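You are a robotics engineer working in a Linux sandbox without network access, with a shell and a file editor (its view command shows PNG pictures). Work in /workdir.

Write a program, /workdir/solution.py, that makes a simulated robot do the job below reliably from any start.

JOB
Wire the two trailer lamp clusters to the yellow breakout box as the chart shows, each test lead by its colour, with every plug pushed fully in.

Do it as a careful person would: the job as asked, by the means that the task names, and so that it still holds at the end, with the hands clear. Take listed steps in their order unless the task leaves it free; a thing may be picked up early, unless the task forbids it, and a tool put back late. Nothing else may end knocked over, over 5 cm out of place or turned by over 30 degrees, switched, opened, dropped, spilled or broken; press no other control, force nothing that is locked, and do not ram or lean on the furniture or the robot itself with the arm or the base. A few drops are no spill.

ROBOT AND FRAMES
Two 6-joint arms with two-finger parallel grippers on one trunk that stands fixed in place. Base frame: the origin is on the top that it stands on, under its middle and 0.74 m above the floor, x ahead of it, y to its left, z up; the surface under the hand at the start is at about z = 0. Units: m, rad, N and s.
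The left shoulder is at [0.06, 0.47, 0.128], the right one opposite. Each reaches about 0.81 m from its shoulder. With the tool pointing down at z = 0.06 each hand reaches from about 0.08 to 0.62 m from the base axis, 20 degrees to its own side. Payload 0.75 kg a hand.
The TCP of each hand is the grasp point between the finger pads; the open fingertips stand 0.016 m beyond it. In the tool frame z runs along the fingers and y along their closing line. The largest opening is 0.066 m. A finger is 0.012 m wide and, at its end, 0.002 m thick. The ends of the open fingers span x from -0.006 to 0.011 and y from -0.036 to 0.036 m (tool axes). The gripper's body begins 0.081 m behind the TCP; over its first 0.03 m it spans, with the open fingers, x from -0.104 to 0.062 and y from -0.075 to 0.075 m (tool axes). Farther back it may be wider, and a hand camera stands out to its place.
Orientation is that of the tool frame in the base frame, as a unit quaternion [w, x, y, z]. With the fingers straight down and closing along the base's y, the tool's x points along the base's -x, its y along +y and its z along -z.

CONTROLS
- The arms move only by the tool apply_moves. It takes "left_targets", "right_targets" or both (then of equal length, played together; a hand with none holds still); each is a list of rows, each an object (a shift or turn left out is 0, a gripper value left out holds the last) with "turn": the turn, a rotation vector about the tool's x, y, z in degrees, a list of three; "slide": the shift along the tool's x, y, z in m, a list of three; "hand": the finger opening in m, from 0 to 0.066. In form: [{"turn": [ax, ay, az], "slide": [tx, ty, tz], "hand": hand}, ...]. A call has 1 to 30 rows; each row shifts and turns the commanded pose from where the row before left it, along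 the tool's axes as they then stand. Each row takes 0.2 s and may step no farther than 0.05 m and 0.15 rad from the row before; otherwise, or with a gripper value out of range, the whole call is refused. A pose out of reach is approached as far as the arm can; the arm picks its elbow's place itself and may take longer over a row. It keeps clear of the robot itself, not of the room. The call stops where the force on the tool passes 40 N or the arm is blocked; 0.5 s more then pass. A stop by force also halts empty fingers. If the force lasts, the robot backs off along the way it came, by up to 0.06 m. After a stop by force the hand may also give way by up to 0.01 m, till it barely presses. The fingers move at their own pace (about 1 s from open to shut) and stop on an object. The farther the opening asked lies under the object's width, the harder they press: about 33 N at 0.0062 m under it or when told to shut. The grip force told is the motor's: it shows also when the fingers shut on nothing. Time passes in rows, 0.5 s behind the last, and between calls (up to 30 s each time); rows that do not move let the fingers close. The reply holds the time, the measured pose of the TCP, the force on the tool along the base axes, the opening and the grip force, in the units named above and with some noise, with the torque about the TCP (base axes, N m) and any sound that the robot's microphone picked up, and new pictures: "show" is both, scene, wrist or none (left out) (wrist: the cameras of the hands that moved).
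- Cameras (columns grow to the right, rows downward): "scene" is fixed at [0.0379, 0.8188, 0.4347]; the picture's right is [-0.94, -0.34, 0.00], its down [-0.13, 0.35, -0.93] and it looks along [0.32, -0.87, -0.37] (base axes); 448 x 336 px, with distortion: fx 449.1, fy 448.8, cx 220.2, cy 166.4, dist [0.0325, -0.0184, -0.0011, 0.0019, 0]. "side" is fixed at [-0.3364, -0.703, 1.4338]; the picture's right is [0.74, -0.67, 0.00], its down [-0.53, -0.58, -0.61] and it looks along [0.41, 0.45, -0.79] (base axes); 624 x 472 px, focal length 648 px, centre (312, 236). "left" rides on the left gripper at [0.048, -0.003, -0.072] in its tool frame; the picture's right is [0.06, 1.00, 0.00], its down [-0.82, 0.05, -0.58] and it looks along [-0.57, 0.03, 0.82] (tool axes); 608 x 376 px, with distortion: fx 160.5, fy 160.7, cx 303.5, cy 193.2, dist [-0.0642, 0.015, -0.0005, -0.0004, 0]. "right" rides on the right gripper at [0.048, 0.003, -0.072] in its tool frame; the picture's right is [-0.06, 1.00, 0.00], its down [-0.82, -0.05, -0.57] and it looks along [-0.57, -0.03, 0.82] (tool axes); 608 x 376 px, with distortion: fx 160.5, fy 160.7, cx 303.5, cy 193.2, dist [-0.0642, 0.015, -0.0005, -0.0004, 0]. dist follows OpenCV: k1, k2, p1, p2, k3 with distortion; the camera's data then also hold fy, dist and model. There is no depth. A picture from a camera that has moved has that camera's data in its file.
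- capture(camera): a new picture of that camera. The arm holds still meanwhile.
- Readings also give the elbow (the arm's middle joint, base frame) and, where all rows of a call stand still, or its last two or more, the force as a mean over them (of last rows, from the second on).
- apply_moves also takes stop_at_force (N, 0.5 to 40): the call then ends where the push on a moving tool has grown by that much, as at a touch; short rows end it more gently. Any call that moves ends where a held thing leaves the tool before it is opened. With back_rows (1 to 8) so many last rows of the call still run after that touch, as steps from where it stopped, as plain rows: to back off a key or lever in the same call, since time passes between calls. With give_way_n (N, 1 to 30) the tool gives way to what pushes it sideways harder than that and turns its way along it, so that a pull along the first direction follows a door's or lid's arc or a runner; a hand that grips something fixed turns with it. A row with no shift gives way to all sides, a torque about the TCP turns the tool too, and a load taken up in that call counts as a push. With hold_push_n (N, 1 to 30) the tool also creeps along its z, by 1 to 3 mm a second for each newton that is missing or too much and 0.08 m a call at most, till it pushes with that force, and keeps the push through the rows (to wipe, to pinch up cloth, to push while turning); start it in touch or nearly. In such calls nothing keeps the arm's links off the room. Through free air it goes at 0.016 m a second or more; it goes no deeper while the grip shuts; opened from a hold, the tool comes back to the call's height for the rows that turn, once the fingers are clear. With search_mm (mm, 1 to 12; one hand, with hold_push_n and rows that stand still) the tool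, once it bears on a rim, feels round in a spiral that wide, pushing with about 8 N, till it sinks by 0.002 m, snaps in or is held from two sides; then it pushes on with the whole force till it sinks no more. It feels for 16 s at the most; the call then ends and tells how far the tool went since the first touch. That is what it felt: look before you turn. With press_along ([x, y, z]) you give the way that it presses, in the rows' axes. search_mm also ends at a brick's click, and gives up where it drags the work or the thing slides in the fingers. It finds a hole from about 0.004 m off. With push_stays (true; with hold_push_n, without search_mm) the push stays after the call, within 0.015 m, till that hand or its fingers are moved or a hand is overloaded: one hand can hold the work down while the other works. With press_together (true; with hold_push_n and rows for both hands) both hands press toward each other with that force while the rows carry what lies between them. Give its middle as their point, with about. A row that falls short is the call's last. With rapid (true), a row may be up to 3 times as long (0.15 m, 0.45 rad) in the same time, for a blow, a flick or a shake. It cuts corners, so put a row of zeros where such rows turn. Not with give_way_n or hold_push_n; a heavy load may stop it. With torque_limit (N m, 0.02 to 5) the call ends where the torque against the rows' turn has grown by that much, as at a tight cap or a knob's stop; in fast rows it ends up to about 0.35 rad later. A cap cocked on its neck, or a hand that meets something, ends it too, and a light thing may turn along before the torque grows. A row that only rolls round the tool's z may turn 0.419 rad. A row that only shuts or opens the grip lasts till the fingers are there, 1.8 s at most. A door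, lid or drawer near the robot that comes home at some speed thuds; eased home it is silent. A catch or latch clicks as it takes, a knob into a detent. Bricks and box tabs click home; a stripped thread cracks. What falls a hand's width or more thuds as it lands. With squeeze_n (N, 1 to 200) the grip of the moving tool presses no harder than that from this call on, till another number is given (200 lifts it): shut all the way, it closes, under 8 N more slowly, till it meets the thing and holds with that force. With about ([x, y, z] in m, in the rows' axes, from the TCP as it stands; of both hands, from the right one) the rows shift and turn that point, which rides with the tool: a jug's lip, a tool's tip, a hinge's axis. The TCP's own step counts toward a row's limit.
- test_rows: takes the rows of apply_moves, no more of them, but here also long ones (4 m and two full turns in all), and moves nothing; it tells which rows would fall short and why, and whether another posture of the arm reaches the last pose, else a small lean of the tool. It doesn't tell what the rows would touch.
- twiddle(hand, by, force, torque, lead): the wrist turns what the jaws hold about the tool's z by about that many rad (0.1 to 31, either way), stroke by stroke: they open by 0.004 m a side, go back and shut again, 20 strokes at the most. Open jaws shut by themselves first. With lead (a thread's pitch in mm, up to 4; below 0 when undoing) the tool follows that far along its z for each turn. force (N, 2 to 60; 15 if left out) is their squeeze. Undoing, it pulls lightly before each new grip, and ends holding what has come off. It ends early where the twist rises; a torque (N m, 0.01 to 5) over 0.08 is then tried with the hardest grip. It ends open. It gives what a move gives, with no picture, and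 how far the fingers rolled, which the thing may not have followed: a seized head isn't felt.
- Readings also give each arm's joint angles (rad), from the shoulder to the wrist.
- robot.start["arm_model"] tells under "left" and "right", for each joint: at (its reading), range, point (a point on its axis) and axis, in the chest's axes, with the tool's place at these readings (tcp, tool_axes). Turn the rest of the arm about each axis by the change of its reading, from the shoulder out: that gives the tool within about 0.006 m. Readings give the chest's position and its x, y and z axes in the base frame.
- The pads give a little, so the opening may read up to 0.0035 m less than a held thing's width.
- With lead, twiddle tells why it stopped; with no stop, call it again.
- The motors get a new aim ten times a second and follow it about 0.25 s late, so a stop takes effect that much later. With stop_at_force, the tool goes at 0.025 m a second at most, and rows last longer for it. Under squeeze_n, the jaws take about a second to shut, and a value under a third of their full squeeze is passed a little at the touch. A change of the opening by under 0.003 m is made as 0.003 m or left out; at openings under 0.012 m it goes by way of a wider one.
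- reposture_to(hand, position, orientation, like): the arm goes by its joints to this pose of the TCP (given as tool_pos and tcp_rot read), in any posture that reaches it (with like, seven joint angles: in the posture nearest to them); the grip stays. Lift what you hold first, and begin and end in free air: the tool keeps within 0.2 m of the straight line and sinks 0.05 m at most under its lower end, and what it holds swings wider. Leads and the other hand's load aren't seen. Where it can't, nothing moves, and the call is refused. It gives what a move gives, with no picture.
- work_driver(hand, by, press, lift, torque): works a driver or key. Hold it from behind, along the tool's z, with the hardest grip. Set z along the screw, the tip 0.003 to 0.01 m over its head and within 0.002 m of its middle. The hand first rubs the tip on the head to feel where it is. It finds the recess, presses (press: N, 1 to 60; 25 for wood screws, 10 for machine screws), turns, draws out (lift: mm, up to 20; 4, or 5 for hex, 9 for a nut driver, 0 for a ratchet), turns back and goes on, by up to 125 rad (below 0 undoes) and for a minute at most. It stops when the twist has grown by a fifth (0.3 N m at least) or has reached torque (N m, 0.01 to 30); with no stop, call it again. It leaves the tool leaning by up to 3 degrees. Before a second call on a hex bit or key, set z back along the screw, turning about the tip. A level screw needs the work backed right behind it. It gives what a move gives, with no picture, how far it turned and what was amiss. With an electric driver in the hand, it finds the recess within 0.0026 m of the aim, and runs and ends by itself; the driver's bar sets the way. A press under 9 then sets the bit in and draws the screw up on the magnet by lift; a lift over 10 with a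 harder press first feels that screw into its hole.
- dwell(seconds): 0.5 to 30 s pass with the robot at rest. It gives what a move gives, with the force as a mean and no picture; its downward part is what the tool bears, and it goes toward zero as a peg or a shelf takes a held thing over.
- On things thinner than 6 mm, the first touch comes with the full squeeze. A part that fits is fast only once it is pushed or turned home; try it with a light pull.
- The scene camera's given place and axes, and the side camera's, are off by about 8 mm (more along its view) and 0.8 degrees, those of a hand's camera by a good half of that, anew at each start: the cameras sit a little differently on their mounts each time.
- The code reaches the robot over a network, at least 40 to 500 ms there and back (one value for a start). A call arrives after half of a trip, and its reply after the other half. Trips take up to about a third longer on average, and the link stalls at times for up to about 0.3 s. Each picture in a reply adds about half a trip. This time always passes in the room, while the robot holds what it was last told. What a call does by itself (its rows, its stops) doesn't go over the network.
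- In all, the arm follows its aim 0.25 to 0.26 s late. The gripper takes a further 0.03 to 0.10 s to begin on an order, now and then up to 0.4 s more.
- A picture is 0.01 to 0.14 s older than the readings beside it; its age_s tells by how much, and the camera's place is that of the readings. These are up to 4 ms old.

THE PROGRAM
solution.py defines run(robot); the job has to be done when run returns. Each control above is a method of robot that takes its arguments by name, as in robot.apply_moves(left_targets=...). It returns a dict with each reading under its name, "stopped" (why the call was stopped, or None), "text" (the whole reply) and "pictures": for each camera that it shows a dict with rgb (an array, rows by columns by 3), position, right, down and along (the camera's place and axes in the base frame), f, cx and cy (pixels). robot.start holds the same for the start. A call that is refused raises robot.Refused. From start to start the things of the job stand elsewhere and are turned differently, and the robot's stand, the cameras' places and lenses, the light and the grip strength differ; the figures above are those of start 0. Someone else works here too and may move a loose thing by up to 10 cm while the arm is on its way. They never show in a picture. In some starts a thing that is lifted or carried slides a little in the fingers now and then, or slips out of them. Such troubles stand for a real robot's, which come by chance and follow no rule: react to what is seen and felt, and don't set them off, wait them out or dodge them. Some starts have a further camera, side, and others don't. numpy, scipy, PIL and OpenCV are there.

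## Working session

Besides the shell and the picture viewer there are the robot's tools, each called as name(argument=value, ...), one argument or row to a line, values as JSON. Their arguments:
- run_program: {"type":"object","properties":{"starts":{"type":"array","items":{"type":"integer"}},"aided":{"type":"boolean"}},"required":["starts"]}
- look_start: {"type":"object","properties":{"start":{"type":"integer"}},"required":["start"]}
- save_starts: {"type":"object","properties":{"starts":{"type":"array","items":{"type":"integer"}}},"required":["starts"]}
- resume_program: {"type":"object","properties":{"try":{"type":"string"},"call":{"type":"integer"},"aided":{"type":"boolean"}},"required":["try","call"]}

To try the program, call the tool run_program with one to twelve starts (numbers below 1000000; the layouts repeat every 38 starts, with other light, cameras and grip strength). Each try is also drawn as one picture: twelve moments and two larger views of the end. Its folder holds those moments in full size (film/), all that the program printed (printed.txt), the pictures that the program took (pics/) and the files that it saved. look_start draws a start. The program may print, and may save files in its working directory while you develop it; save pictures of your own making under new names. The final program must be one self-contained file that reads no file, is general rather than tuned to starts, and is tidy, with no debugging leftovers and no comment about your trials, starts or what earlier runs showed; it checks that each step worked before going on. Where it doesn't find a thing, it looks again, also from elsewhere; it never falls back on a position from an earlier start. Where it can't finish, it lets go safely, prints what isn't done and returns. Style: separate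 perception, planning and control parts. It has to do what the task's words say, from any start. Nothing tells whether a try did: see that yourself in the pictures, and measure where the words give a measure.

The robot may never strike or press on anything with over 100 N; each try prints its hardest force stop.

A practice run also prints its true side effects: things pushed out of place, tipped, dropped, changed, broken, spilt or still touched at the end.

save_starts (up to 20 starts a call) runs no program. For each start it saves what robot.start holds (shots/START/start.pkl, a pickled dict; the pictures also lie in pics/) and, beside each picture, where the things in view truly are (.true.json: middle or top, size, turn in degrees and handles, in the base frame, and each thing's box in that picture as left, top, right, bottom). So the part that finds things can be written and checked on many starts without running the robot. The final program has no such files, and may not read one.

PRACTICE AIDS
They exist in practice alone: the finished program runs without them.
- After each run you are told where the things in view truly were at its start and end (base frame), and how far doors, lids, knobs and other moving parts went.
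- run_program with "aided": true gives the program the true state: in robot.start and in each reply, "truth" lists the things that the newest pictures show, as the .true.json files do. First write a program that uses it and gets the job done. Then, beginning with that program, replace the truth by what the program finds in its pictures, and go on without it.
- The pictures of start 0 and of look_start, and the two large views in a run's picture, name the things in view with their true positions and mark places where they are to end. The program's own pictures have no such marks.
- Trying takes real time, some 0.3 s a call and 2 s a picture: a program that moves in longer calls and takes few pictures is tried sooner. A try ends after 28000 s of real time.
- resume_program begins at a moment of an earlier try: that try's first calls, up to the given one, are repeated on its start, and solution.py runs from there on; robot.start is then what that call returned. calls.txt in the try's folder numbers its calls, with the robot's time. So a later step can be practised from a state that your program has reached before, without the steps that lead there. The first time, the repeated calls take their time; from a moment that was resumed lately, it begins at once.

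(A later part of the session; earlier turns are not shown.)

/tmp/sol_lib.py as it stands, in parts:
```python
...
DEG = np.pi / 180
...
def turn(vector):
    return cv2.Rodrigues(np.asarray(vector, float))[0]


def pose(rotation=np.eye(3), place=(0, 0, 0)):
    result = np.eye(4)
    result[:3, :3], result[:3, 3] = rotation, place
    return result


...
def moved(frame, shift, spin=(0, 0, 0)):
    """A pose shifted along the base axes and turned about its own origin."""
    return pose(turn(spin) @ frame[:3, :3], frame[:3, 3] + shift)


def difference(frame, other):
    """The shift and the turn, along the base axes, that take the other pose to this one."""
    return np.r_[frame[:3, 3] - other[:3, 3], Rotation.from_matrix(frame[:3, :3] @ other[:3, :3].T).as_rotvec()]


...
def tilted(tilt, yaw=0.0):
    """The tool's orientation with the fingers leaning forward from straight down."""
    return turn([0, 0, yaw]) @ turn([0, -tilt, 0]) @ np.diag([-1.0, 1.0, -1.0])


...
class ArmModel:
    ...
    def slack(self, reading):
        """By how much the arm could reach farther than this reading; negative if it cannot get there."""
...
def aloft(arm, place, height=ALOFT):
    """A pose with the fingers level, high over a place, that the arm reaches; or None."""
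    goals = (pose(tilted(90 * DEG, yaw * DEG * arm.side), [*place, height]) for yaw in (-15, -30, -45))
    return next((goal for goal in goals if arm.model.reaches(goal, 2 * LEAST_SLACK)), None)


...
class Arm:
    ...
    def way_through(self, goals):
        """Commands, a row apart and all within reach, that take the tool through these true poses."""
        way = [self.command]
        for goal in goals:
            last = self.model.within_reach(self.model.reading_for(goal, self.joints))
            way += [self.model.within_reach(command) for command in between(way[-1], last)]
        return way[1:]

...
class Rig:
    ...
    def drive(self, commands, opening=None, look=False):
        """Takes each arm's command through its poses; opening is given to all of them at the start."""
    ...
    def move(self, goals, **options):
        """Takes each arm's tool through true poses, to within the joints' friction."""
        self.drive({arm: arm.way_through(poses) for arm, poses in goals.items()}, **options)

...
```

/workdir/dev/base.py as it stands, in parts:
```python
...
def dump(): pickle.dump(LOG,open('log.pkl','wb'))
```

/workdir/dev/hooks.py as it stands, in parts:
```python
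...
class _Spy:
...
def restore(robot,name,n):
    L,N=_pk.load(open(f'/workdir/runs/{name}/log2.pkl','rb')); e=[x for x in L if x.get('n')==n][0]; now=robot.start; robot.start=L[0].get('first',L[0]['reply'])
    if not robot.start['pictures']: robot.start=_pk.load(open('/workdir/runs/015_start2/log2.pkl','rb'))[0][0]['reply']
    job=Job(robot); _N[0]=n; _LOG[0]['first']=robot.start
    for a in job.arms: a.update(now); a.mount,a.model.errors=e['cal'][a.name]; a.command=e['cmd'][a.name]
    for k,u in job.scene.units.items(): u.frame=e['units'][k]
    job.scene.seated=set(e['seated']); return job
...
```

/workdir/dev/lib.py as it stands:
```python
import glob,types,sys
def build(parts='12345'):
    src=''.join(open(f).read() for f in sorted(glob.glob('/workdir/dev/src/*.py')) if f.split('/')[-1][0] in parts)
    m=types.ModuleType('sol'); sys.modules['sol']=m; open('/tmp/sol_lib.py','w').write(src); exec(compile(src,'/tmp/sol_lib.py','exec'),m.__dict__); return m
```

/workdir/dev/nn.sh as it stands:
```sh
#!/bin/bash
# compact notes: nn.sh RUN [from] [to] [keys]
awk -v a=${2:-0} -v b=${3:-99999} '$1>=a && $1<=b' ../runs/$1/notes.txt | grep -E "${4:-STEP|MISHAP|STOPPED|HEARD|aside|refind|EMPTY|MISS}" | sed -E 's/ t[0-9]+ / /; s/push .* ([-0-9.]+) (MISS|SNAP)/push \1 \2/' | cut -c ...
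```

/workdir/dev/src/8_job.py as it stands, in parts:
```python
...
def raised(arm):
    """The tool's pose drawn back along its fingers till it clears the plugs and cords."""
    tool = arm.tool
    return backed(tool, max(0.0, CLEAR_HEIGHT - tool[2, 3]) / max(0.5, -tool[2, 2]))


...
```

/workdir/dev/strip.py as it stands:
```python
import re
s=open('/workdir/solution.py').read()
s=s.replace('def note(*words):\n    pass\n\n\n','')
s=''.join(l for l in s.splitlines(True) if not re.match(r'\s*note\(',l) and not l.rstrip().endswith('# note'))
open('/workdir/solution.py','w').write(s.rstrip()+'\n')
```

```bash
cd /workdir/dev; cat src/8_job.py; cat build.sh; cat hooks.py 2>/dev/null | head -80
```

```text
# ======================================================================================
# The work: looking
# ======================================================================================

CLEAR_HEIGHT = 0.095

# Views of the bench: distance before the box, lean of the fingers (degrees), distance of each hand from the middle, height.
BENCH_VIEWS = ((0.125, 30, 0.125, 0.2), (0.17, 8, 0.17, 0.2), (0.24, 0, 0.22, 0.2), (0.14, 15, 0.27, 0.19),
               (0.13, 15, 0.11, 0.16), (0.29, -5, 0.13, 0.2))

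# Low views of the units that show the arms' errors as they are in a grip: distance before the box, to the left, lean, yaw.
SLANT_VIEWS = ((0.16, -0.07, 45, -80), (0.115, 0, 30, -55), (0.17, 0, 40, 0), (0.115, 0, 10, 55), (0.16, 0.07, 45, 80))


def note(*words):
    pass


def raised(arm):
    """The tool's pose drawn back along its fingers till it clears the plugs and cords."""
    tool = arm.tool
    return backed(tool, max(0.0, CLEAR_HEIGHT - tool[2, 3]) / max(0.5, -tool[2, 2]))


def parked(arm):
    return pose(tilted(5 * DEG), [0.24, 0.02 + 0.41 * arm.side, 0.26])


def facing(unit, left, back=0.085, roll=0.0):
    """The tool's pose for a close look at a unit's face, at a distance to the left of its middle."""
    return unit.frame @ pose(turn([-roll, 0, 0]) @ tilted(45 * DEG), [-back, left, 0.115])


class Lookout:
    """Takes the hands' cameras where they have to look, and keeps the scene up to date."""

    def __init__(self, rig, scene):
        self.rig, self.scene, self.arms = rig, scene, rig.arms

    def look_from(self, goals):
        self.rig.move({arm: [raised(arm), goal] for arm, goal in zip(self.arms, goals)}, opening=WIDE_OPEN, look=True)
        return [arm.view for arm in self.arms]

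    def recover(self):
        """Ties the command of each arm that was stopped to a known pose again."""
        for arm in self.arms:
            if arm.adrift:
                self.rig.move({arm: [raised(arm)]})
                self.rig.anchor(arm, moved(arm.tool, [0, 0, 0.04]))

    def calibrate_cameras(self):
        """Finds where the cameras sit on the hands, from how they see the fingers."""
        for arm in self.arms:
            self.rig.anchor(arm, pose(tilted(0), [0.24, 0.24 * arm.side, 0.22]))
        fits = {arm: [] for arm in self.arms}
        for x, y in ((0.22, 0.225), (0.2, 0.17), (0.25, 0.2)):
            shots = {arm: [] for arm in self.arms}
            for opening in (WIDE_OPEN, NARROW_OPEN):
                self.rig.move({arm: [pose(tilted(-25 * DEG), [x, 0.025 + y * arm.side, 0.12])] for arm in self.arms}, opening=opening)
                self.rig.drive({arm: [] for arm in self.arms}, look=True)
                for arm in self.arms:
                    shots[arm].append((arm.opening, arm.view.rgb))
            for arm in self.arms:
                fits[arm].append(fit_mount(arm.lens, arm.mount, shots[arm]))
                note("mount", arm.name, fits[arm][-1][1])
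            best = {arm: max(fits[arm], key=lambda fit: fit[1]) for arm in self.arms}
            if all(agreement > 0.8 for _, agreement in best.values()):
                break
        for arm in self.arms:
            arm.mount = best[arm][0]

    def first_sightings(self, x, y):
        """Looks for the units anywhere ahead. Returns the views and what they show."""
        units, sightings = self.scene.units, []
        views = self.look_from([pose(tilted(45 * DEG), [x, y + 0.13 * arm.side, 0.15]) for arm in self.arms])
        for view in views:
            for unit in (units["box"], units[view.arm.name]):
                _, in_camera = search_face(view, unit, rolls=(-6, -3, 0, 3, 6), rise=40)
                seen = sight_marks(view, unit, in_camera, 8, least=0.6)
                note("search", view.arm.name, unit.name, len(seen), (view.camera @ in_camera)[:3, 3])
                if len(seen) >= 4:
                    unit.frame = flat(*(view.camera @ in_camera)[:2, 3])
                    sightings += seen
        if {s.unit.name for s in sightings} != set(units) or len({id(s.view) for s in sightings}) < 2:
            raise Mishap("a unit is not in view")
        return views, sightings

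    def close_views(self):
        """Close views of all sockets."""
        left, box, right = (self.scene.units[name] for name in ("left", "box", "right"))
        return self.look_from([facing(left, 0), facing(box, -0.08)]) + self.look_from([facing(box, 0.05), facing(right, 0)])

    def slant_views(self):
        """Views of the units from as many of the slant poses as the arms can take."""
        x, y = self.scene.units["box"].frame[:2, 3]
        views = []
        for back, left, tilt, yaw in SLANT_VIEWS:
            goals = [pose(tilted(tilt * DEG, yaw * DEG), [x - back, y + left + 0.15 * arm.side, 0.1]) for arm in self.arms]
            try:
                views += self.look_from([goal if arm.model.reaches(goal) else parked(arm) for arm, goal in zip(self.arms, goals)])
            except Mishap as mishap:
                note("MISHAP", mishap)
                self.recover()
        return views

    def survey_from(self, x, y):
        """Finds the units, and from them the errors of the arms' readings. Returns whether all sightings fit together."""
        for arm in self.arms:
            arm.model.errors = 0 * arm.model.errors
        views, first = self.first_sightings(x, y)
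        calibrate(first)
        for more, reach in ((self.close_views, 12), (self.slant_views, 12), (list, 4)):
            views += more()
            sightings = [s for view, unit in product(views, self.scene.units.values())
                         for s in sight_marks(view, unit, inverse(view.camera) @ unit.frame, reach)]
            calibrate(sightings or first)
        misfits = np.array([np.linalg.norm(s.view.project(apply(s.unit.frame, s.point)) - s.pixel) for s in sightings])
        note("calibrated", len(sightings), np.sum(misfits < 1), [(*u.frame[:2, 3], heading(u.frame) / DEG) for u in self.scene.units.values()])
        return np.sum(misfits < 1) > max(50, 0.85 * len(misfits))

    def survey(self):
        for x, y in ((0.29, 0.035), (0.26, 0.09), (0.26, -0.02), (0.31, 0.05), (0.24, 0.035)):
            with suppress(Mishap):
                self.recover()
                if self.survey_from(x, y):
                    return
        raise Mishap("the box and the lamp clusters were not found")

    def follow_units(self, views):
        """Checks that the units still stand where they did, and looks for those that don't."""
        scene = self.scene
        for unit in scene.units.values():
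            counts = [track_unit(view, unit, unit.frame, 10, [0.004, 0.004, 0.002, 0.03], scene.seated)[1] for view in views]
            if sum(counts) >= 2:
                continue
            middle = scene.units["box"].frame[:3, 3]
            for back in (0.2, 0.16):
                goals = [pose(tilted(45 * DEG), [middle[0] - back, middle[1] + 0.13 * arm.side, 0.16]) for arm in self.arms]
                found = (find_moved_unit(view, unit, scene.seated) for view in self.look_from(goals))
                frame = next((frame for frame in found if frame is not None), None)
                note("refind", unit.name, counts, None if frame is None else (frame - unit.frame)[:2, 3] / MM)
                if frame is not None:
                    unit.frame = flat(*frame[:2, 3], heading(frame))
                    break

    def find_plugs(self):
        """Looks at the bench from more and more places, till all loose plugs are seen well."""
        scene = self.scene
        scene.benches, found = [], []
        for index, (back, tilt, spread, height) in enumerate(BENCH_VIEWS):
            x, y = scene.units["box"].frame[:2, 3]
            views = self.look_from([pose(tilted(tilt * DEG), [x - back, y + spread * arm.side, height]) for arm in self.arms])
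            if index == 0:
                self.follow_units(views)
            for view in views:
                bench = BenchView(view, scene.obstacles(3 * MM))
                scene.benches.append(bench)
                found += [plug for colour in CHART if scene.open_sockets(colour) for plug in bench.plugs(colour)]
            scene.take_in(found)
            if index > 0 and sum(plug.score > 0.62 for plug in scene.plugs) + len(scene.seated) == len(COLOUR_OF):
                break
        note("plugs", index + 1, [(p.colour[:3], *np.round(p.place * 100), round(heading(p.frame) / DEG), p.score) for p in scene.plugs])

    def check_sockets(self):
        """Reopens each socket whose ring is in plain view, for no plug is in it."""
        for view, unit in product(self.close_views(), self.scene.units.values()):
            for sighting in sight_marks(view, unit, inverse(view.camera) @ unit.frame, 4, least=0.85):
                if sighting.mark[0] == "ring":
                    note("EMPTY", unit.name, sighting.mark)
                    self.scene.seated.discard((unit.name, sighting.mark[1]))


# ======================================================================================
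# The work: handling a plug
# ======================================================================================

# The openings between which the fingers stop on a plug's body alone, and on its strain relief or cord.
BODY_WIDTHS, CORD_WIDTHS = (10 * MM, 13.3 * MM), (1.8 * MM, 7 * MM)

# Seconds in which a dangling lead's swing dies down.
SWING_TIME = 12

# Where the pin is aimed, left of and above the socket's middle, at each try.
AIMS = np.array([(0, -0.8), (0, -2.3), (-1.8, -0.8), (1.8, -0.8), (0, 1.2)]) * MM

# Turning the pin breaks its friction, so that it creeps in under less force than would slide a unit along the bench.
FIRST_FORCE, SAFE_FORCE, MOST_FORCE = 5, 9, 17
MOST_STROKES = 90


class Handling:
    """Carries out one step."""

    def __init__(self, rig, planner, step):
        self.rig, self.planner, self.scene, self.step = rig, planner, planner.scene, replace(step)
        self.arm, self.colour, self.holding = step.arm, step.plug.colour, False

    def perform(self):
        """A plug that could only be taken by its cord, or did not get to its goal, is laid down again."""
        snagged = False
        try:
            self.step.grip = self.planner.clear_grip(self.step, self.hover())
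            self.pick()
            if self.step.lift_clear:
                self.lift_clear()
            if self.step.spot is not None:
                self.lay(self.step.spot, self.rig.carry)
            elif not self.step.grip.back:
                self.seat()
        except Snag:
            snagged = True
            raise
        finally:
            self.finish(snagged)

    def finish(self, snagged):
        """Leaves the hand empty and clear."""
        try:
            if self.holding and self.arm.opening > CORD_WIDTHS[0]:
                self.put_down(snagged)
        finally:
            if self.arm.opening < NARROW_OPEN - 4 * MM:
                self.rig.set_opening(self.arm, NARROW_OPEN)
            self.rig.carry(self.arm, [raised(self.arm)])

    def put_down(self, snagged):
        """Lays the plug on a free spot near where it came from or, if a cord doesn't let it get there, right at that place."""
        step = self.step
        found = None if snagged else self.planner.free_spot(step, step.plug.place[1])
        note("aside", found and (found[0], found[1][:2, 3]))
        if found:
            with suppress(Mishap):
                self.lay(found[1], self.rig.carry)
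        if self.holding:
            origin = step.plug.frame @ flat(-0.01, 0, step.grip.twist - step.grip.shut.twist)
            self.lay(origin, lambda arm, goals: self.rig.move({arm: goals}), run_up=0.02)

    def hover(self):
        """Goes to just over the plug and finds it anew from there. Returns what is seen of the bench."""
        arm, step = self.arm, self.step
        goals = {other: [parked(other)] for other in self.rig.arms if other is not arm}
        for _ in range(4):
            above = backed(step.grip.on(step.plug.frame), HOVER)
            self.rig.move({**goals, arm: [backed(above, 0.03), above]}, look=True)
            bench = BenchView(arm.view, self.scene.obstacles(3 * MM))
            seen = bench.find_again(step.plug)
            note("hover", seen and (seen.score, (seen.place - step.plug.place) / MM, wrap(heading(seen.frame) - heading(step.plug.frame)) / DEG))
            if seen is None or not self.planner.can_grip(arm, seen.frame, step.grip, 0.8 * LEAST_SLACK):
                break
            gap, step.plug, goals = difference(seen.frame, step.plug.frame), seen, {}
            if np.linalg.norm(gap[:3]) < 12 * MM and abs(gap[5]) < 12 * DEG:
                return bench
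        raise Mishap(f"the {self.colour} plug was not where it could be gripped")

    def pick(self):
        """Comes down with the fingers together, so that no other cord gets between them, and opens them just over the bench."""
        arm, rig, plug, grip = self.arm, self.rig, self.step.plug, self.step.grip
        tool = moved(grip.on(plug.frame), [0, 0, 0 if grip.back else len(self.scene.failed_grips(plug)) % 2 * 2 * MM])
        heel, upward = apply(tool, FINGER_HEEL), tool[:3, 2] / tool[2, 2]
        rig.move({arm: [backed(tool, HOVER - 5 * MM)]}, opening=2 * MM)
        rig.move({arm: [backed(tool, 0.043)]})
        rig.steer(arm, FINGER_HEEL, [heel + rise * MM * upward for rise in (22, 14)])
        rig.set_opening(arm, grip.opening)
        rig.steer(arm, FINGER_HEEL, [heel + rise * MM * upward for rise in (6, 0)])
        short = apply(arm.tool, FINGER_HEEL) - heel
        note("down", grip.back / MM, short / MM)
        rig.drive({arm: [moved(arm.command, [0, 0, max(short[2], 0) + MM])]})
        rig.set_opening(arm, 0.0)
        note("grip", arm.opening / MM)
        if CORD_WIDTHS[0] < arm.opening < CORD_WIDTHS[1]:
            self.step.grip = replace(grip, back=grip.back or 20 * MM)
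        elif not BODY_WIDTHS[0] < arm.opening < BODY_WIDTHS[1]:
            raise Mishap(f"the grip on the {self.colour} plug is not clean")
        self.holding = True

    def lift_clear(self):
        """Draws the lead straight up, out from under the cords that lie on it, and lands its other plug pin first.

        Carried off sideways, it would hook those cords."""
        arm, rig, start = self.arm, self.rig, raised(self.arm)
        first, last = aloft(arm, start[:2, 3]), over_landing(arm, self.step.mate)
        rig.carry(arm, [start, moved(start, [0, 0, 0.08]), last if first is None else first])
        note("aloft", arm.tool[:3, 3], difference(arm.command, arm.reading) / MM, arm.force)
        rig.glide(arm, last)
        rig.rest(SWING_TIME)
        rig.glide(arm, moved(last, [0, 0, HANGING - ALOFT]))
        note("touch", arm.tool[:3, 3])
        rig.glide(arm, moved(last, [PAID_OUT - HANGING, 0, PAID_OUT - ALOFT]))
        note("landed", arm.tool[:3, 3])
        self.scene.topmost = self.colour

    def arc_to(self, goal):
        """Poses that lift the plug and take it to a goal, high enough that its cord sweeps no other lead along."""
        start = raised(self.arm)
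        gap = difference(goal, start)
        top = moved(start, gap[:3] / 2, gap[3:] / 2)
        top[2, 3] = np.clip(0.07 + 0.45 * np.linalg.norm(gap[:2]), top[2, 3], 0.17)
        return [start, top, goal]

    def lay(self, spot, move, run_up=0.08):
        """Lays the plug down going forward, so that its cord trails straight behind it; backward if it hangs by its cord."""
        arm, grip = self.arm, self.step.grip
        tool = moved(grip.shut.on(spot), [0, 0, 2 * MM])
        slope = np.array([0, 0, 0.06]) - (-0.015 if grip.back > 20 * MM else run_up) * spot[:3, 0]
        move(arm, self.arc_to(moved(tool, slope)) + [moved(tool, 0.4 * slope)])
        self.rig.steer(arm, np.zeros(3), [tool[:3, 3] + share * slope for share in (0.15, 0)])
        self.rig.set_opening(arm, NARROW_OPEN)
        self.holding = False

    def check_hold(self, unit, left):
        """Looks at the plug against the bench before its socket. Returns its pose in the tool's frame."""
        arm, held = self.arm, inverse(self.step.grip.shut.on(np.eye(4)))
        for aside in (0, 0.03):
            self.rig.carry(arm, self.arc_to(unit.frame @ pose(tilted(5 * DEG), [-0.14, left + aside * arm.side, 0.1])), look=True)
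            shift = measure_hold(arm.view, self.colour, held)
            note("hold", arm.opening / MM, None if shift is None else shift / MM)
            if shift is not None and arm.opening > BODY_WIDTHS[0] and abs(shift[0]) < 7 * MM and abs(shift[1] + MM) < 5 * MM:
                return held @ pose(place=[shift[0], 0, shift[1]])
        raise Mishap(f"the {self.colour} plug is not held well")

    def sight_unit(self, unit, left):
        """The pose of the socket's unit as this arm sees it from close by."""
        arm = self.arm
        for aside, back in ((0, 0.085), (0.025, 0.1), (-0.025, 0.1)):
            self.rig.carry(arm, [facing(unit, left + aside * arm.side, back, self.step.rolls[0])], look=True)
            frame, agreed = track_unit(arm.view, unit, unit.frame, 10, [0.006, 0.006, 0.002, 0.03], self.scene.seated)
            note("locate", agreed, (frame - unit.frame)[:3, 3] / MM, (heading(frame) - heading(unit.frame)) / DEG)
            if agreed >= (2 if aside else 3):
                unit.frame = flat(*frame[:2, 3], heading(frame))
                return frame
        raise Mishap(f"the {unit.name} unit was not where it had been")

    def aim(self, unit, frame, held, offset):
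        """Steers the pin's tip to the socket's mouth, with a last look past the plug on the way. Returns where the mouth is."""
        arm, rig, tip = self.arm, self.rig, apply(held, PIN_TIP)
        socket, way = unit.sockets[self.step.socket[1]], frame[:3, 0]
        touching = rolled(frame @ pose(place=socket - PIN_TIP), self.step.rolls[0]) @ inverse(held)
        rig.carry(arm, [moved(touching, [0, 0, 8 * MM] - back * way) for back in (0.062, 0.042)])
        rig.steer(arm, tip, [apply(frame, socket) - back * MM * way for back in (31, 23)], touching[:3, :3], look=True)
        half = np.array([HALF_BODY, HALF_WIDTH, HALF_WIDTH]) + 0.5 * MM
        arm.view.hide(arm.view.clear, arm.tool @ held, -half, half)
        found, agreed = track_unit(arm.view, unit, frame, 5, [0.001, 0.003, 0.003, 0.002], self.scene.seated)
        note("near", agreed, (found - frame)[:3, 3] / MM, (apply(arm.tool, tip) - apply(frame, socket)) / MM)
        mouth = apply(found, socket + [0, *offset])
        rig.steer(arm, tip, [mouth - back * MM * way for back in (15, 9)])
        for back in (5, 4, 3.3, 2.6):
            rig.steer(arm, tip, [mouth - back * MM * way])
            error = apply(arm.tool, tip) - mouth
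            if np.linalg.norm(np.cross(error, way)) < 0.7 * MM:
                break
        note("aim", back, error / MM, difference(arm.tool, touching)[3:] / DEG)
        rig.steer(arm, tip, [mouth + MM * way])
        return mouth

    def wriggle_in(self, push, start):
        """Rolls the plug to and fro, with just the force that keeps it creeping in, till it snaps home or gets nowhere."""
        stroke = self.step.rolls[1] - self.step.rolls[0]
        force, depths = FIRST_FORCE, []
        push.press(3, 0.0)
        push.press(force, 0.0)
        self.trace = [f"{start / MM:.1f}"]  # note
        for index in range(MOST_STROKES):
            depths.append(start + push.advance)
            self.trace.append(f"{force:.0f}:{depths[-1] / MM:.1f}" if index % 2 == 0 else "")  # note
            if "snap" in self.rig.heard:
                return
            if index >= 2 and index % 2 == 0:
                missed = index >= 4 and depths[-1] < min(1 + index / 2, 5) * MM
                if missed or depths[-1] > PIN + 15 * MM or index >= 12 and depths[-1] - depths[-13] < 0.6 * MM:
                    return
                gain = depths[-1] - depths[-3]
                force += 1 if gain < 0.8 * MM else -1 if gain > 2 * MM else 0
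                force = np.clip(force, FIRST_FORCE, MOST_FORCE if depths[-1] < PIN + 3 * MM else SAFE_FORCE)
            push.press(force, (index + 1) % 2 * stroke)

    def wriggle_out(self, push, start):
        stroke = self.step.rolls[1] - self.step.rolls[0]
        for index in range(MOST_STROKES // 2):
            if start + push.advance < 3 * MM:
                break
            push.press(-min(FIRST_FORCE + index / 2, MOST_FORCE), stroke - push.roll)

    def push_home(self, tip, direction, mouth):
        """Pushes the plug in till it snaps home. If it doesn't, draws it out again and returns False."""
        push = Push(self.rig, self.arm, tip, direction)
        start = (push.start - mouth) @ direction
        self.rig.heard = ""
        with suppress(Mishap):
            self.wriggle_in(push, start)
        note("push", " ".join(w for w in getattr(self, "trace", []) if w), f"{(start + push.advance) / MM:.1f}", "SNAP" if "snap" in self.rig.heard else "MISS")
        if "snap" not in self.rig.heard:
            self.wriggle_out(push, start)
            return False
        self.holding = False
        self.scene.seated.add(self.step.socket)
        push.press(0, push.roll)
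        return True

    def seat(self):
        unit = self.scene.units[self.step.socket[0]]
        left = unit.sockets[self.step.socket[1]][1]
        for offset in AIMS:
            held = self.check_hold(unit, left)
            frame = self.sight_unit(unit, left)
            if self.push_home(apply(held, PIN_TIP), frame[:3, 0], self.aim(unit, frame, held, offset)):
                return
            self.rig.carry(self.arm, [moved(self.arm.tool, [0, 0, 5 * MM] - 0.035 * frame[:3, 0])])
        raise Mishap(f"the {self.colour} plug did not go into its socket")


# ======================================================================================
# The work: the whole job
# ======================================================================================

MOST_STEPS = 50


class Job:
    def __init__(self, robot):
        self.rig = Rig(robot)
        self.arms = self.rig.arms
        self.scene = Scene([arm.model.shoulder for arm in self.arms])
        self.planner, self.lookout = Planner(self.scene, self.arms), Lookout(self.rig, self.scene)
        self.current = None

    @property
    def done(self):
        return len(self.scene.seated) == len(COLOUR_OF)

    def next_plug(self):
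        """Moves one plug. Returns False if there is none that can be moved."""
        self.lookout.find_plugs()
        step = self.planner.next_step(self.current)
        if step is None:
            return False
        self.current = step.plug.colour
        note("STEP", self.current, step.arm.name, step.socket, step.plug.place, heading(step.plug.frame) / DEG, (step.grip.tilt / DEG, step.grip.twist / DEG, step.grip.back), step.rolls / DEG if step.spot is None else ("to", step.spot[:2, 3]), step.cost, self.scene.clutter(step.plug), step.lift_clear and step.mate[:2, 3])
        try:
            Handling(self.rig, self.planner, step).perform()
        except Mishap:
            self.scene.failures.append(step)
            raise
        return True

    def wire(self):
        idle = 0
        for _ in range(MOST_STEPS):
            try:
                self.lookout.recover()
                if self.done:
                    self.lookout.check_sockets()
                if self.done or idle == 2:
                    return
                idle = 0 if self.next_plug() else idle + 1
            except Mishap as mishap:
                note("MISHAP", mishap)
                print(f"Trying anew: {mishap}.")

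    def work(self):
        try:
            self.lookout.calibrate_cameras()
            self.lookout.survey()
            self.wire()
            self.rig.move({arm: [raised(arm), parked(arm)] for arm in self.arms}, opening=WIDE_OPEN)
        except Mishap as mishap:
            print(f"Stopped: {mishap}.")
        for socket, colour in COLOUR_OF.items():
            if socket not in self.scene.seated:
                print(f"Not done: no {colour} plug is seated in {socket[1]} of the {socket[0]} unit.")


def run(robot):
    Job(robot).work()


#!/bin/bash
cd /workdir/dev; cat src/*.py > /workdir/solution.py
if [ "$1" = final ]; then python strip.py; else cat hooks.py $1 >> /workdir/solution.py; fi
python -c "import ast;ast.parse(open('/workdir/solution.py').read())"; python -m pyflakes /workdir/solution.py 2>/dev/null; wc -l /workdir/solution.py


# ---- dev hooks
import pickle as _pk, time as _time
_LOG=[]; _NOTES=[]; _N=[0]; _JOB=[None]; _T=[0]
def _fmt(w):
    if isinstance(w,(float,np.floating)): return '%.3g'%w
    if isinstance(w,(np.ndarray,list,tuple)): return '('+','.join(_fmt(x) for x in w)+')'
    return str(w)
def note(*words):
    _NOTES.append((_N[0],_T[0],[str(w) if isinstance(w,Exception) else w for w in words])); open('notes.txt','a').write('%d t%.0f '%(_N[0],_T[0])+' '.join(_fmt(w) for w in words)+'\n')
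    if words[0] in('landed',) and _SHOTS: _JOB[0].rig.robot.capture(camera='scene')
_SHOTS=True
class _Spy:
    def __init__(s,r): s._r=r; s.start=r.start; s.Refused=r.Refused; _LOG.append(dict(name='start',reply=r.start))
    def __getattr__(s,name):
        def call(**kw):
            r=getattr(s._r,name)(**kw); _N[0]+=1; _T[0]=r.get('time_s',_T[0])
            e=dict(name=name,n=_N[0],kw={k:v for k,v in kw.items() if not k.endswith('targets')},reply={k:v for k,v in r.items() if k!='pictures'})
            e['pics']={c:cv2.imencode('.png',p['rgb'])[1] for c,p in r.get('pictures',{}).items()}
            j=_JOB[0]
            if j: e['cmd']={a.name:a.command.copy() for a in j.arms}; e['units']={n:u.frame for n,u in j.scene.units.items()}; e['seated']=set(j.scene.seated); e['cal']={a.name:(a.mount,a.model.errors) for a in j.arms}
            _LOG.append(e)
            if r.get('heard') and 'snap' not in str(r['heard']): note('HEARD',r['heard'])
            if r.get('stopped'): note('STOPPED',r['stopped'])
            return r
        return call
_init=Job.__init__
def _init2(s,robot): _init(s,robot); _JOB[0]=s
Job.__init__=_init2
_run=run
def run(robot):
    t=_time.process_time()
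    try: _run(_Spy(robot))
    finally:
        _pk.dump((_LOG,_NOTES),open('log2.pkl','wb'))
        c=lambda k:sum(n[2][0]==k for n in _NOTES)
        print('seated',len(_JOB[0].scene.seated),'steps',c('STEP'),'pushes',c('push'),'mishaps',c('MISHAP'),'calls',_N[0],'t',_T[0],'cpu %.0f'%(_time.process_time()-t))
def restore(robot,name,n):
    L,N=_pk.load(open(f'/workdir/runs/{name}/log2.pkl','rb')); e=[x for x in L if x.get('n')==n][0]; now=robot.start; robot.start=L[0].get('first',L[0]['reply'])
    if not robot.start['pictures']: robot.start=_pk.load(open('/workdir/runs/015_start2/log2.pkl','rb'))[0][0]['reply']
    job=Job(robot); _N[0]=n; _LOG[0]['first']=robot.start
    for a in job.arms: a.update(now); a.mount,a.model.errors=e['cal'][a.name]; a.command=e['cmd'][a.name]
    for k,u in job.scene.units.items(): u.frame=e['units'][k]
    job.scene.seated=set(e['seated']); return job
def truth(*names): return [(t['name'][:3],np.round(np.array(t['centre'])*1e3).tolist(),t['yaw'],t['tilt']) for t in _LOG[-1]['reply'].get('truth',[]) if t['name'].split()[0] in names and t['name'].endswith('plug') and t['centre'][2]>0.02]
```

```bash
cd /workdir/dev; ./nn.sh 035_start3 0 1500 'STEP|snag|MISHAP|STOPPED|HEARD|EMPTY|refind|shaft|grip|aside' 150 | head -120; cat b4.py; cat b6.py; cat an.py
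```

```text
16 STEP brown right (right,TAIL) (0.345,0.181) 23 (38,40,0) (-0,24) 0.898 0 (0.296,-0.0373)
17 shaft (0,0.0608,0.0656,0.0692)
26 grip 11.8
88 STEP brown right (box,58R) (0.306,-0.0495) 33 (30,0,0) (-0,-24) -4 0 False
89 shaft (0,0.0608,0.0656,0.0692)
98 grip 11.8
145 STEP black left (left,TAIL) (0.353,0.317) 0 (30,0,0) (0,-24) 0.452 0.0125 (0.326,0.173)
146 shaft (0,0.0608,0.0656,0.0692)
155 grip 11.8
250 STEP black left (box,58L) (0.33,0.186) -16 (30,0,0) (0,-24) -3.98 0.00104 False
251 shaft (0,0.0608,0.0656,0.0692)
260 grip 12
299 STEP yellow left (left,TURN) (0.394,0.0865) 11 (30,0,0) (0,24) 0.0292 0 (0.327,0.102)
300 shaft (0,0.0608,0.0656,0.0692)
309 grip 11.8
368 STEP yellow left (box,L) (0.333,0.107) -47 (30,0,0) (0,24) -4 0 False
369 shaft (0,0.0608,0.0656,0.0692)
378 grip 11.8
414 STEP blue left (left,FOG) (0.337,-0.076) 24 (30,-20,0) (0,-24) 0.44 0 (0.326,0.0826)
415 shaft (0,0.0608,0.0656,0.0692)
424 grip 12
431 STOPPED stopped in row 1 (left hand): the force on the tool passed its limit at 40 N (the readings are from after the stop); the commanded pose is
431 aside (0.595,(0.251,-0.0374))
433 snag (-18,-4.58,13.1,-27,7.92,-35.5) (14,-31.1,-3.5) (0.282,-0.0415,0.136)
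440 MISHAP stopped in row 1 (left hand): the force on the tool passed its limit at 40 N (the readings are from after the stop); the commanded pose is 
444 STEP blue left (box,54G) (0.327,-0.079) 1 (30,0,0) (0,24) -1.92 0 (0.341,0.213)
445 shaft (0,0.0608,0.075,0.111)
454 grip 12
460 snag (-22.5,-4.78,33.7,-47.1,-16.8,-51.6) (15.8,-36.5,-4.1) (0.306,-0.0449,0.173)
460 aside None
465 snag (-24.2,-9.15,38.8,-54.1,-15.9,-52.3) (-2.6,14.7,-2.4) (0.298,-0.0817,0.0581)
465 MISHAP a cord is caught
467 STEP blue left (box,54G) (0.314,-0.108) -26 (30,0,0) (0,24) -1.52 0.12 (0.341,0.213)
468 shaft (0.0431,0.151,0.189,0.202)
471 STOPPED stopped in row 1 (left hand): the held thing left the tool; the commanded pose is now the measured one
474 MISHAP stopped in row 1 (left hand): the held thing left the tool; the commanded pose is now the measured one
478 STEP blue left (box,54G) (0.324,-0.077) -27 (38,0,0) (0,24) 0.0754 0 (0.341,0.213)
479 shaft (0,0.0641,0.127,0.193)
488 grip 11.8
495 STOPPED stopped in row 1 (left hand): the force on the tool passed its limit at 40 N (the readings are from after the stop); the commanded pose is
495 aside (0.828,(0.326,0.0826))
496 snag (-5.38,1.88,13.7,-16.9,-5.85,-8.35) (10.2,-24.4,-6.1) (0.288,-0.0244,0.138)
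503 MISHAP stopped in row 1 (left hand): the force on the tool passed its limit at 40 N (the readings are from after the stop); the commanded pose is 
507 STEP blue left (box,54G) (0.298,-0.098) -33 (38,0,0) (0,24) -0.19 0.0867 (0.341,0.213)
508 shaft (0.00824,0.129,0.156,0.176)
517 grip 11.8
523 snag (-22.5,-6.98,35.9,-65.2,-3.34,-30.8) (8.3,-9.8,-13.9) (0.267,-0.0714,0.143)
523 aside None
530 MISHAP a cord is caught
532 STEP blue left (box,54G) (0.3,-0.064) -39 (30,0,0) (0,24) -3.4 0.0261 (0.341,0.213)
533 shaft (0.0355,0.218,0.204,0.212)
542 grip 11.8
547 snag (-17.4,-9.48,32.2,-58.9,-8.42,-23.5) (8.7,-7.7,-13.2) (0.288,-0.0402,0.147)
547 aside None
553 MISHAP a cord is caught
557 STEP blue left (box,54G) (0.292,-0.0585) -41 (38,0,0) (0,24) -1.78 0.00731 (0.341,0.213)
558 shaft (0.0252,0.217,0.22,0.231)
567 grip 11.8
571 snag (-22.3,-8.28,21.5,-34.3,-1.44,-34.9) (10.9,-12.1,-12) (0.269,-0.0257,0.104)
571 aside None
578 MISHAP a cord is caught
580 STEP blue left (box,54G) (0.271,-0.078) -35 (30,0,0) (0,24) -0.811 0.156 (0.341,0.213)
581 shaft (0.126,0.175,0.142,0.114)
590 grip 2
609 aside (0.155,(0.341,-0.0574))
628 STEP blue left (box,54G) (0.352,0.195) 20 (30,0,0) (0,24) -3.98 0.00104 False
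629 shaft (0,0.0608,0.0656,0.0692)
638 grip 12
678 STEP green right (right,TURN) (0.355,-0.0108) -9 (30,0,0) (-0,24) 0.031 0 (0.326,0.00193)
679 shaft (0,0.0608,0.0656,0.0692)
688 grip 11.8
751 STEP green left (box,R) (0.332,-0.0145) 18 (30,0,0) (0,24) -4 0 False
752 shaft (0,0.0942,0.174,0.222)
761 grip 12
804 STEP red right (right,STOP) (0.391,-0.247) 8 (30,0,0) (-0,-24) 0.708 0.0334 (0.326,0.0318)
805 shaft (0.0141,0.0608,0.0656,0.0692)
814 grip 11.8
876 STEP red left (box,54) (0.322,0.0175) 15 (30,0,0) (0,24) -3.58 0.0209 False
877 shaft (0,0.0608,0.0656,0.0692)
886 grip 12
921 STEP blue left (left,FOG) (0.328,-0.0708) -19 (15,0,0) (to,(0.342,0.213)) 8.1 0.00104 False
922 shaft (0,0.259,0.353,0.262)
931 grip 11.8
936 snag (-16.7,-0.525,23,-22,-9.34,-31) (17.4,-27.6,-6.2) (0.317,0.0067,0.119)
936 aside None
942 MISHAP a cord is caught
944 STEP blue left (left,FOG) (0.315,-0.069) -22 (30,20,0) (0,-24) 6.35 0 False
945 shaft (0,0.0608,0.0656,0.072)
954 grip 12
959 snag (-11.5,-1.21,17.3,-21.9,-1.15,-33) (12.4,-26.1,-3.9) (0.292,-0.0188,0.11)
959 aside None
965 MISHAP a cord is caught
967 STEP blue left (left,FOG) (0.303,-0.0775) -29 (15,0,0) (to,(0.342,0.213)) 15 0.199 False
968 shaft (0.166,0.252,0.301,0.366)
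977 grip 12
982 snag (-20,-0.937,22.3,-28.7,-6.46,-33.3) (17.4,-28.6,-6) (0.303,0.0059,0.12)
982 aside None
988 MISHAP a cord is caught
990 refind right (0,0) (-6.75,17.2)
991 STEP blue left (left,FOG) (0.296,-0.07) -30 (38,20,0) (0,-24) 5.48 0.0564 False
992 shaft (0.0567,0.0952,0.287,0.419)
1001 grip 11.8
1004 snag (-20.7,-8.43,23,-41.2,-0.455,-37) (6.6,-5.6,-8.5) (0.258,-0.0649,0.0737)
1004 aside None
1011 MISHAP a cord is caught
1013 STEP blue left (left,FOG) (0.289,-0.0695) -35 (30,20,0) (0,-24) 7.59 0.162 False
1014 shaft (0.156,0.201,0.282,0.436)
1023 grip 2.5
1023 aside (1.14,(0.297,0.113))
1025 snag (-39.7,-12.7,21.9,-31.4,8.55,-58.5) (15.1,-23.5,-6) (0.285,-0.0579,0.0754)
1027 HEARD pop
1031 snag (-32.7,-6.64,12.9,-4.55,5.72,-50.7) (12.2,-20.3,-4.1) (0.249,-0.0639,0.0478)
1031 MISHAP a cord is caught
1036 STEP blue left (left,FOG) (0.314,-0.0708) -8 (38,-20,0) (0,-24) 15.2 0.143 False
1037 shaft (0.165,0.267,0.275,0.248)
1046 grip 12
from b2 import *
R=Run(sys.argv[1]); items=[]
for a in sys.argv[2:]:
    items.append((int(a[:-1]),{'l':'left','r':'right'}[a[-1]]))
show(R,items,cols=2,box=(90,20,520,300),z=1.6)
from b2 import *
# top-down mosaics before each step
def top(R,n,res=1.5*MM,z=0.012):
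    ns=[k for k in range(n,max(n-8,0),-1) if len(R.L[k]['pics'])==2]
    k=min(x for x in ns if all(len(R.L[j]['pics'])==2 for j in range(x,n+1)))
    yc=R.L[n]['units']['box'][1,3]
    ys=np.arange(yc+0.37,yc-0.37,-res); xs=np.arange(0.5,0.08,-res)
    P=np.stack([*np.meshgrid(xs,ys,indexing='ij'),np.full((len(xs),len(ys)),z)],-1)
    acc=np.zeros(P.shape,np.float32); best=np.zeros(P.shape[:2])
    for j in (k,k+1):
        if j>n: continue
        for h in('left','right'):
            v=R.view(j,h); px=v.project(P); ok=sample(v.clear,px,cv2.INTER_NEAREST)>0
            d=np.linalg.norm(P-v.camera[:3,3],axis=-1); w=ok/d**3
            m=w>best; acc[m]=sample(v.image,px)[m]; best[m]=w[m]
    return np.clip(acc,0,255).astype(np.uint8)
if __name__=='__main__':
    R=Run(sys.argv[1]); st=R.notes('STEP'); sel=eval(sys.argv[2]) if len(sys.argv)>2 else range(min(len(st),15)); o=[]
    for i in sel:
        if i>=len(st): break
        n,t,w=st[i]; im=top(R,n); yc=R.L[n]['units']['box'][1,3]
        cv2.circle(im,(int((yc+0.37-w[4][1])/1.5e-3),int((0.5-w[4][0])/1.5e-3)),20,(255,0,255),1)
        o.append(tag(im,f'{i}:{n} {w[1]} {w[2][0]} {w[3][1] if w[3] else None}'))
    save('a',grid(o,3))
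from common import *
import lib,types,sys
S=lib.build('1234567'); from sol import *
np.set_printoptions(precision=1,suppress=True,linewidth=200)
class Run:
    def __init__(s,name):
        s.L,s.N=pickle.load(open(f'/workdir/runs/{name}/log2.pkl','rb')); s.st=s.L[0]['reply']; s.A={h:Arm(s.st,h) for h in('left','right')}
    def arm(s,n,h):
        a=s.A[h]; e=s.L[n]; a.update(e['reply']); a.mount,a.model.errors=e['cal'][h]; a.command=e['cmd'][h]; return a
    def view(s,n,h): return View(s.arm(n,h),cv2.imdecode(s.L[n]['pics'][h],1))
    def rgb(s,n,h): return cv2.imdecode(s.L[n]['pics'][h],1)[::-1,::-1].copy()
    def scene(s,n):
        sc=Scene([a.model.shoulder for a in s.A.values()]); sc.seated=s.L[n]['seated']
        for k,u in sc.units.items(): u.frame=s.L[n]['units'][k]
        return sc
    def truth(s,n,name): return [t for t in s.L[n]['reply'].get('truth',[]) if t['name']==name]
    def step(s,n): return [x[2] for x in s.N if x[0]<=n and x[2][0]=='STEP'][-1]
    def notes(s,k): return [x for x in s.N if x[2][0]==k]
def rv(A,B): return Rotation.from_matrix(A[:3,:3]@B[:3,:3].T).as_rotvec()/DEG
def tag(im,t): cv2.putText(im,str(t),(5,18),0,0.6,(255,0,255),2); return im
def show(R,items,cols=2,box=None,z=1):
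    o=[]
    for n,h in items:
        im=R.rgb(n,h)
        if box: im=im[box[1]:box[3],box[0]:box[2]]
        o.append(tag(cv2.resize(im,None,fx=z,fy=z,interpolation=cv2.INTER_CUBIC),f'{n}{h[0]}'))
    save('a',grid(o,cols))
```

```bash
cd /workdir/dev; python b4.py 035_start3 415l 445l 922l 945l; ls /workdir/runs/035_start3/ /workdir/runs/035_start3/film
```

```text
/workdir/runs/035_start3/:
calls.txt
film
film.png
log2.pkl
notes.txt
pics
printed.txt
solution.py

/workdir/runs/035_start3/film:
00_0s.png
01_68s.png
02_117s.png
03_172s.png
04_269s.png
05_410s.png
06_557s.png
07_764s.png
08_928s.png
09_1128s.png
10_1316s.png
11_1586s.png
```

View /workdir/view/a.png

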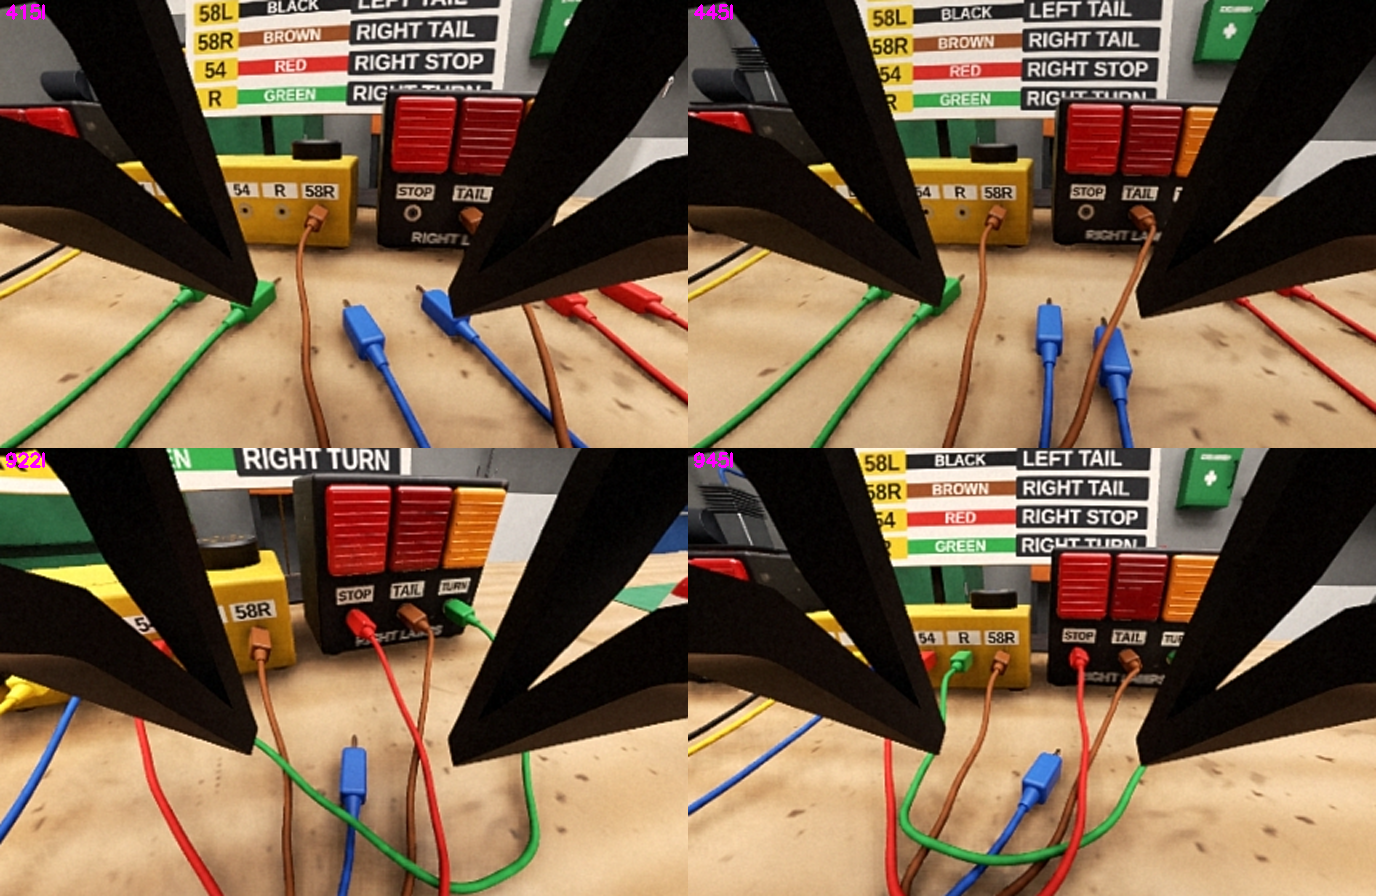

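```bash
cd /workdir/dev; sed -n '424,434p' /workdir/runs/035_start3/calls.txt | cut -c1-200; ls x*.py; cat $(ls -t x*.py | head -1); ./nn.sh 035_start22 380 480 'STEP|snag|MISHAP|STOPPED|HEARD|EMPTY|refind|shaft|grip|aside' 150;  ./nn.sh 035_start21 330 380 'STEP|snag|MISHAP|STOPPED|HEARD|EMPTY|refind|shaft|grip|aside' 150
```

```text
424 658.1 s apply_moves
425 659.0 s apply_moves
426 659.8 s apply_moves
427 660.6 s apply_moves
428 661.5 s apply_moves
429 662.3 s apply_moves
430 663.1 s apply_moves
431 664.3 s apply_moves
432 665.8 s apply_moves
433 666.7 s apply_moves
434 668.1 s apply_moves
x1.py
x2.py
x3.py
x4.py
x5.py
xh.py
def tr(col,near=None):
    ts=[t for t in _LOG[-1]['reply'].get('truth',[]) if t['name']==col+' plug' and t['centre'][2]>0.02]
    if near is not None: ts=sorted(ts,key=lambda t:abs(t['centre'][1]-near))[:1]
    return ' '.join('%d,%d,%d/%d/%d'%(*np.round(np.array(t['centre'])*1e3),t['yaw'],t['tilt']) for t in ts)
def run(robot):
    robot=_Spy(robot); job=restore(robot,'029_start2',542); rig=job.rig; l,r=rig.arms
    L,N=_pk.load(open('/workdir/runs/029_start2/log2.pkl','rb'))
    held=inverse(Grip(30*DEG,0,0).on(np.eye(4)))@pose(place=[-3.46*MM,0,0.99*MM]); frame=job.scene.units['box'].frame
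    push=Push(rig,l,apply(held,PIN_TIP),frame[:3,0]); out=[]
    try:
        for i,f in enumerate([3,3]+[3]*10+[5]*20+[7]*20+[9]*20):
            push.press(f,(i%2)*24*DEG if i>1 else 0)
            if i%4==0 or 'snap' in rig.heard: print(i,f,'%.1f'%(push.advance/MM),tr('brown'),'|',tr('black',0.14),tr('yellow',0.1),_LOG[-1]['reply']['left_force'])
            if 'snap' in rig.heard or push.advance>0.025: print('end',rig.heard); break
    except Mishap as m: print(m)
    _pk.dump((_LOG,_NOTES),open('log2.pkl','wb'))
398 STEP blue left (left,FOG) (0.363,-0.136) 7 (38,-40,0) (0,-24) 0.805 0.00209 (0.351,0.021)
399 shaft (0,0.0857,0.104,0.0887)
408 grip 11.9
414 snag (-11.4,-5.83,34,-59.7,-21.3,-14.6) (12.3,-28.3,-0.8) (0.337,-0.0786,0.172)
414 aside None
421 MISHAP a cord is caught
423 STEP blue left (left,FOG) (0.337,-0.158) -18 (38,-20,0) (0,-24) -2.89 0.0355 (0.336,0.021)
424 shaft (0,0.0789,0.091,0.1)
433 grip 11.9
439 snag (-10.3,-7,36.7,-55.8,-20.4,-17.2) (12.7,-27.5,-1.2) (0.315,-0.0944,0.169)
439 aside None
446 MISHAP a cord is caught
448 STEP blue left (left,FOG) (0.336,-0.123) -49 (30,0,0) (0,-24) -3.91 0.00104 (0.351,0.021)
449 shaft (0.0673,0.178,0.184,0.148)
458 grip 11.9
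463 snag (-14.8,-4.51,39.3,-66.6,-24.3,-23.6) (18.2,-32.4,-2.6) (0.333,-0.0711,0.168)
463 aside None
469 MISHAP a cord is caught
471 STEP blue left (left,FOG) (0.317,-0.143) -49 (30,0,0) (0,-24) -2.07 0.093 (0.351,0.021)
472 shaft (0.0104,0.0608,0.0656,0.0692)
348 STEP blue left (left,FOG) (0.371,-0.139) -14 (38,-20,0) (0,24) 0.479 0 (0.347,0.029)
349 shaft (0,0.066,0.0736,0.0739)
358 grip 12
365 STOPPED stopped in row 1 (left hand): the force on the tool passed its limit at 40 N (the readings are from after the stop); the commanded pose is
365 aside (0.803,(0.272,-0.051))
368 snag (-19.5,-4.62,-5.75,14.5,16.1,-32) (6.8,1.9,-3.3) (0.29,-0.0528,0.142)
375 MISHAP stopped in row 1 (left hand): the force on the tool passed its limit at 40 N (the readings are from after the stop); the commanded pose is 
379 STEP blue left (left,FOG) (0.332,-0.173) -49 (38,0,0) (0,24) -2.61 0.0637 (0.347,0.029)
380 shaft (0.146,0.198,0.199,0.195)
```

```bash
cd /workdir/dev; cat > x6.py <<'E'
def run(robot):
    robot=_Spy(robot); job=restore(robot,'035_start3',424); rig=job.rig; l,r=rig.arms
    rig.move({r:[pose(turn([25*DEG,0,0])@tilted(5*DEG),[0.28,-0.27,0.15])]},look=True)
    start=raised(l); first=aloft(l,start[:2,3]); print(start[:3,3],None if first is None else first[:3,3])
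    way=l.way_through([start,moved(start,[0,0,0.08])])
    try:
        for c in way:
            rig.drive({l:[c],r:[]},look=True); robot.capture(camera='scene')
            print(_N[0],np.round(l.reading[:3,3]*1e3),np.round(difference(l.command,l.reading)*1e3),l.force,np.round(l.joints,2),l.model.slack(l.reading))
    except Mishap as m: print(m)
    _pk.dump((_LOG,_NOTES),open('log2.pkl','wb'))
E
./build.sh x6.py; grep -n "def restore" -A8 hooks.py | head -3
```

```text
1883 /workdir/solution.py
39:def restore(robot,name,n):
40-    L,N=_pk.load(open(f'/workdir/runs/{name}/log2.pkl','rb')); e=[x for x in L if x.get('n')==n][0]; now=robot.start; robot.start=L[0].get('first',L[0]['reply'])
41-    if not robot.start['pictures']: robot.start=_pk.load(open('/workdir/runs/015_start2/log2.pkl','rb'))[0][0]['reply']
```

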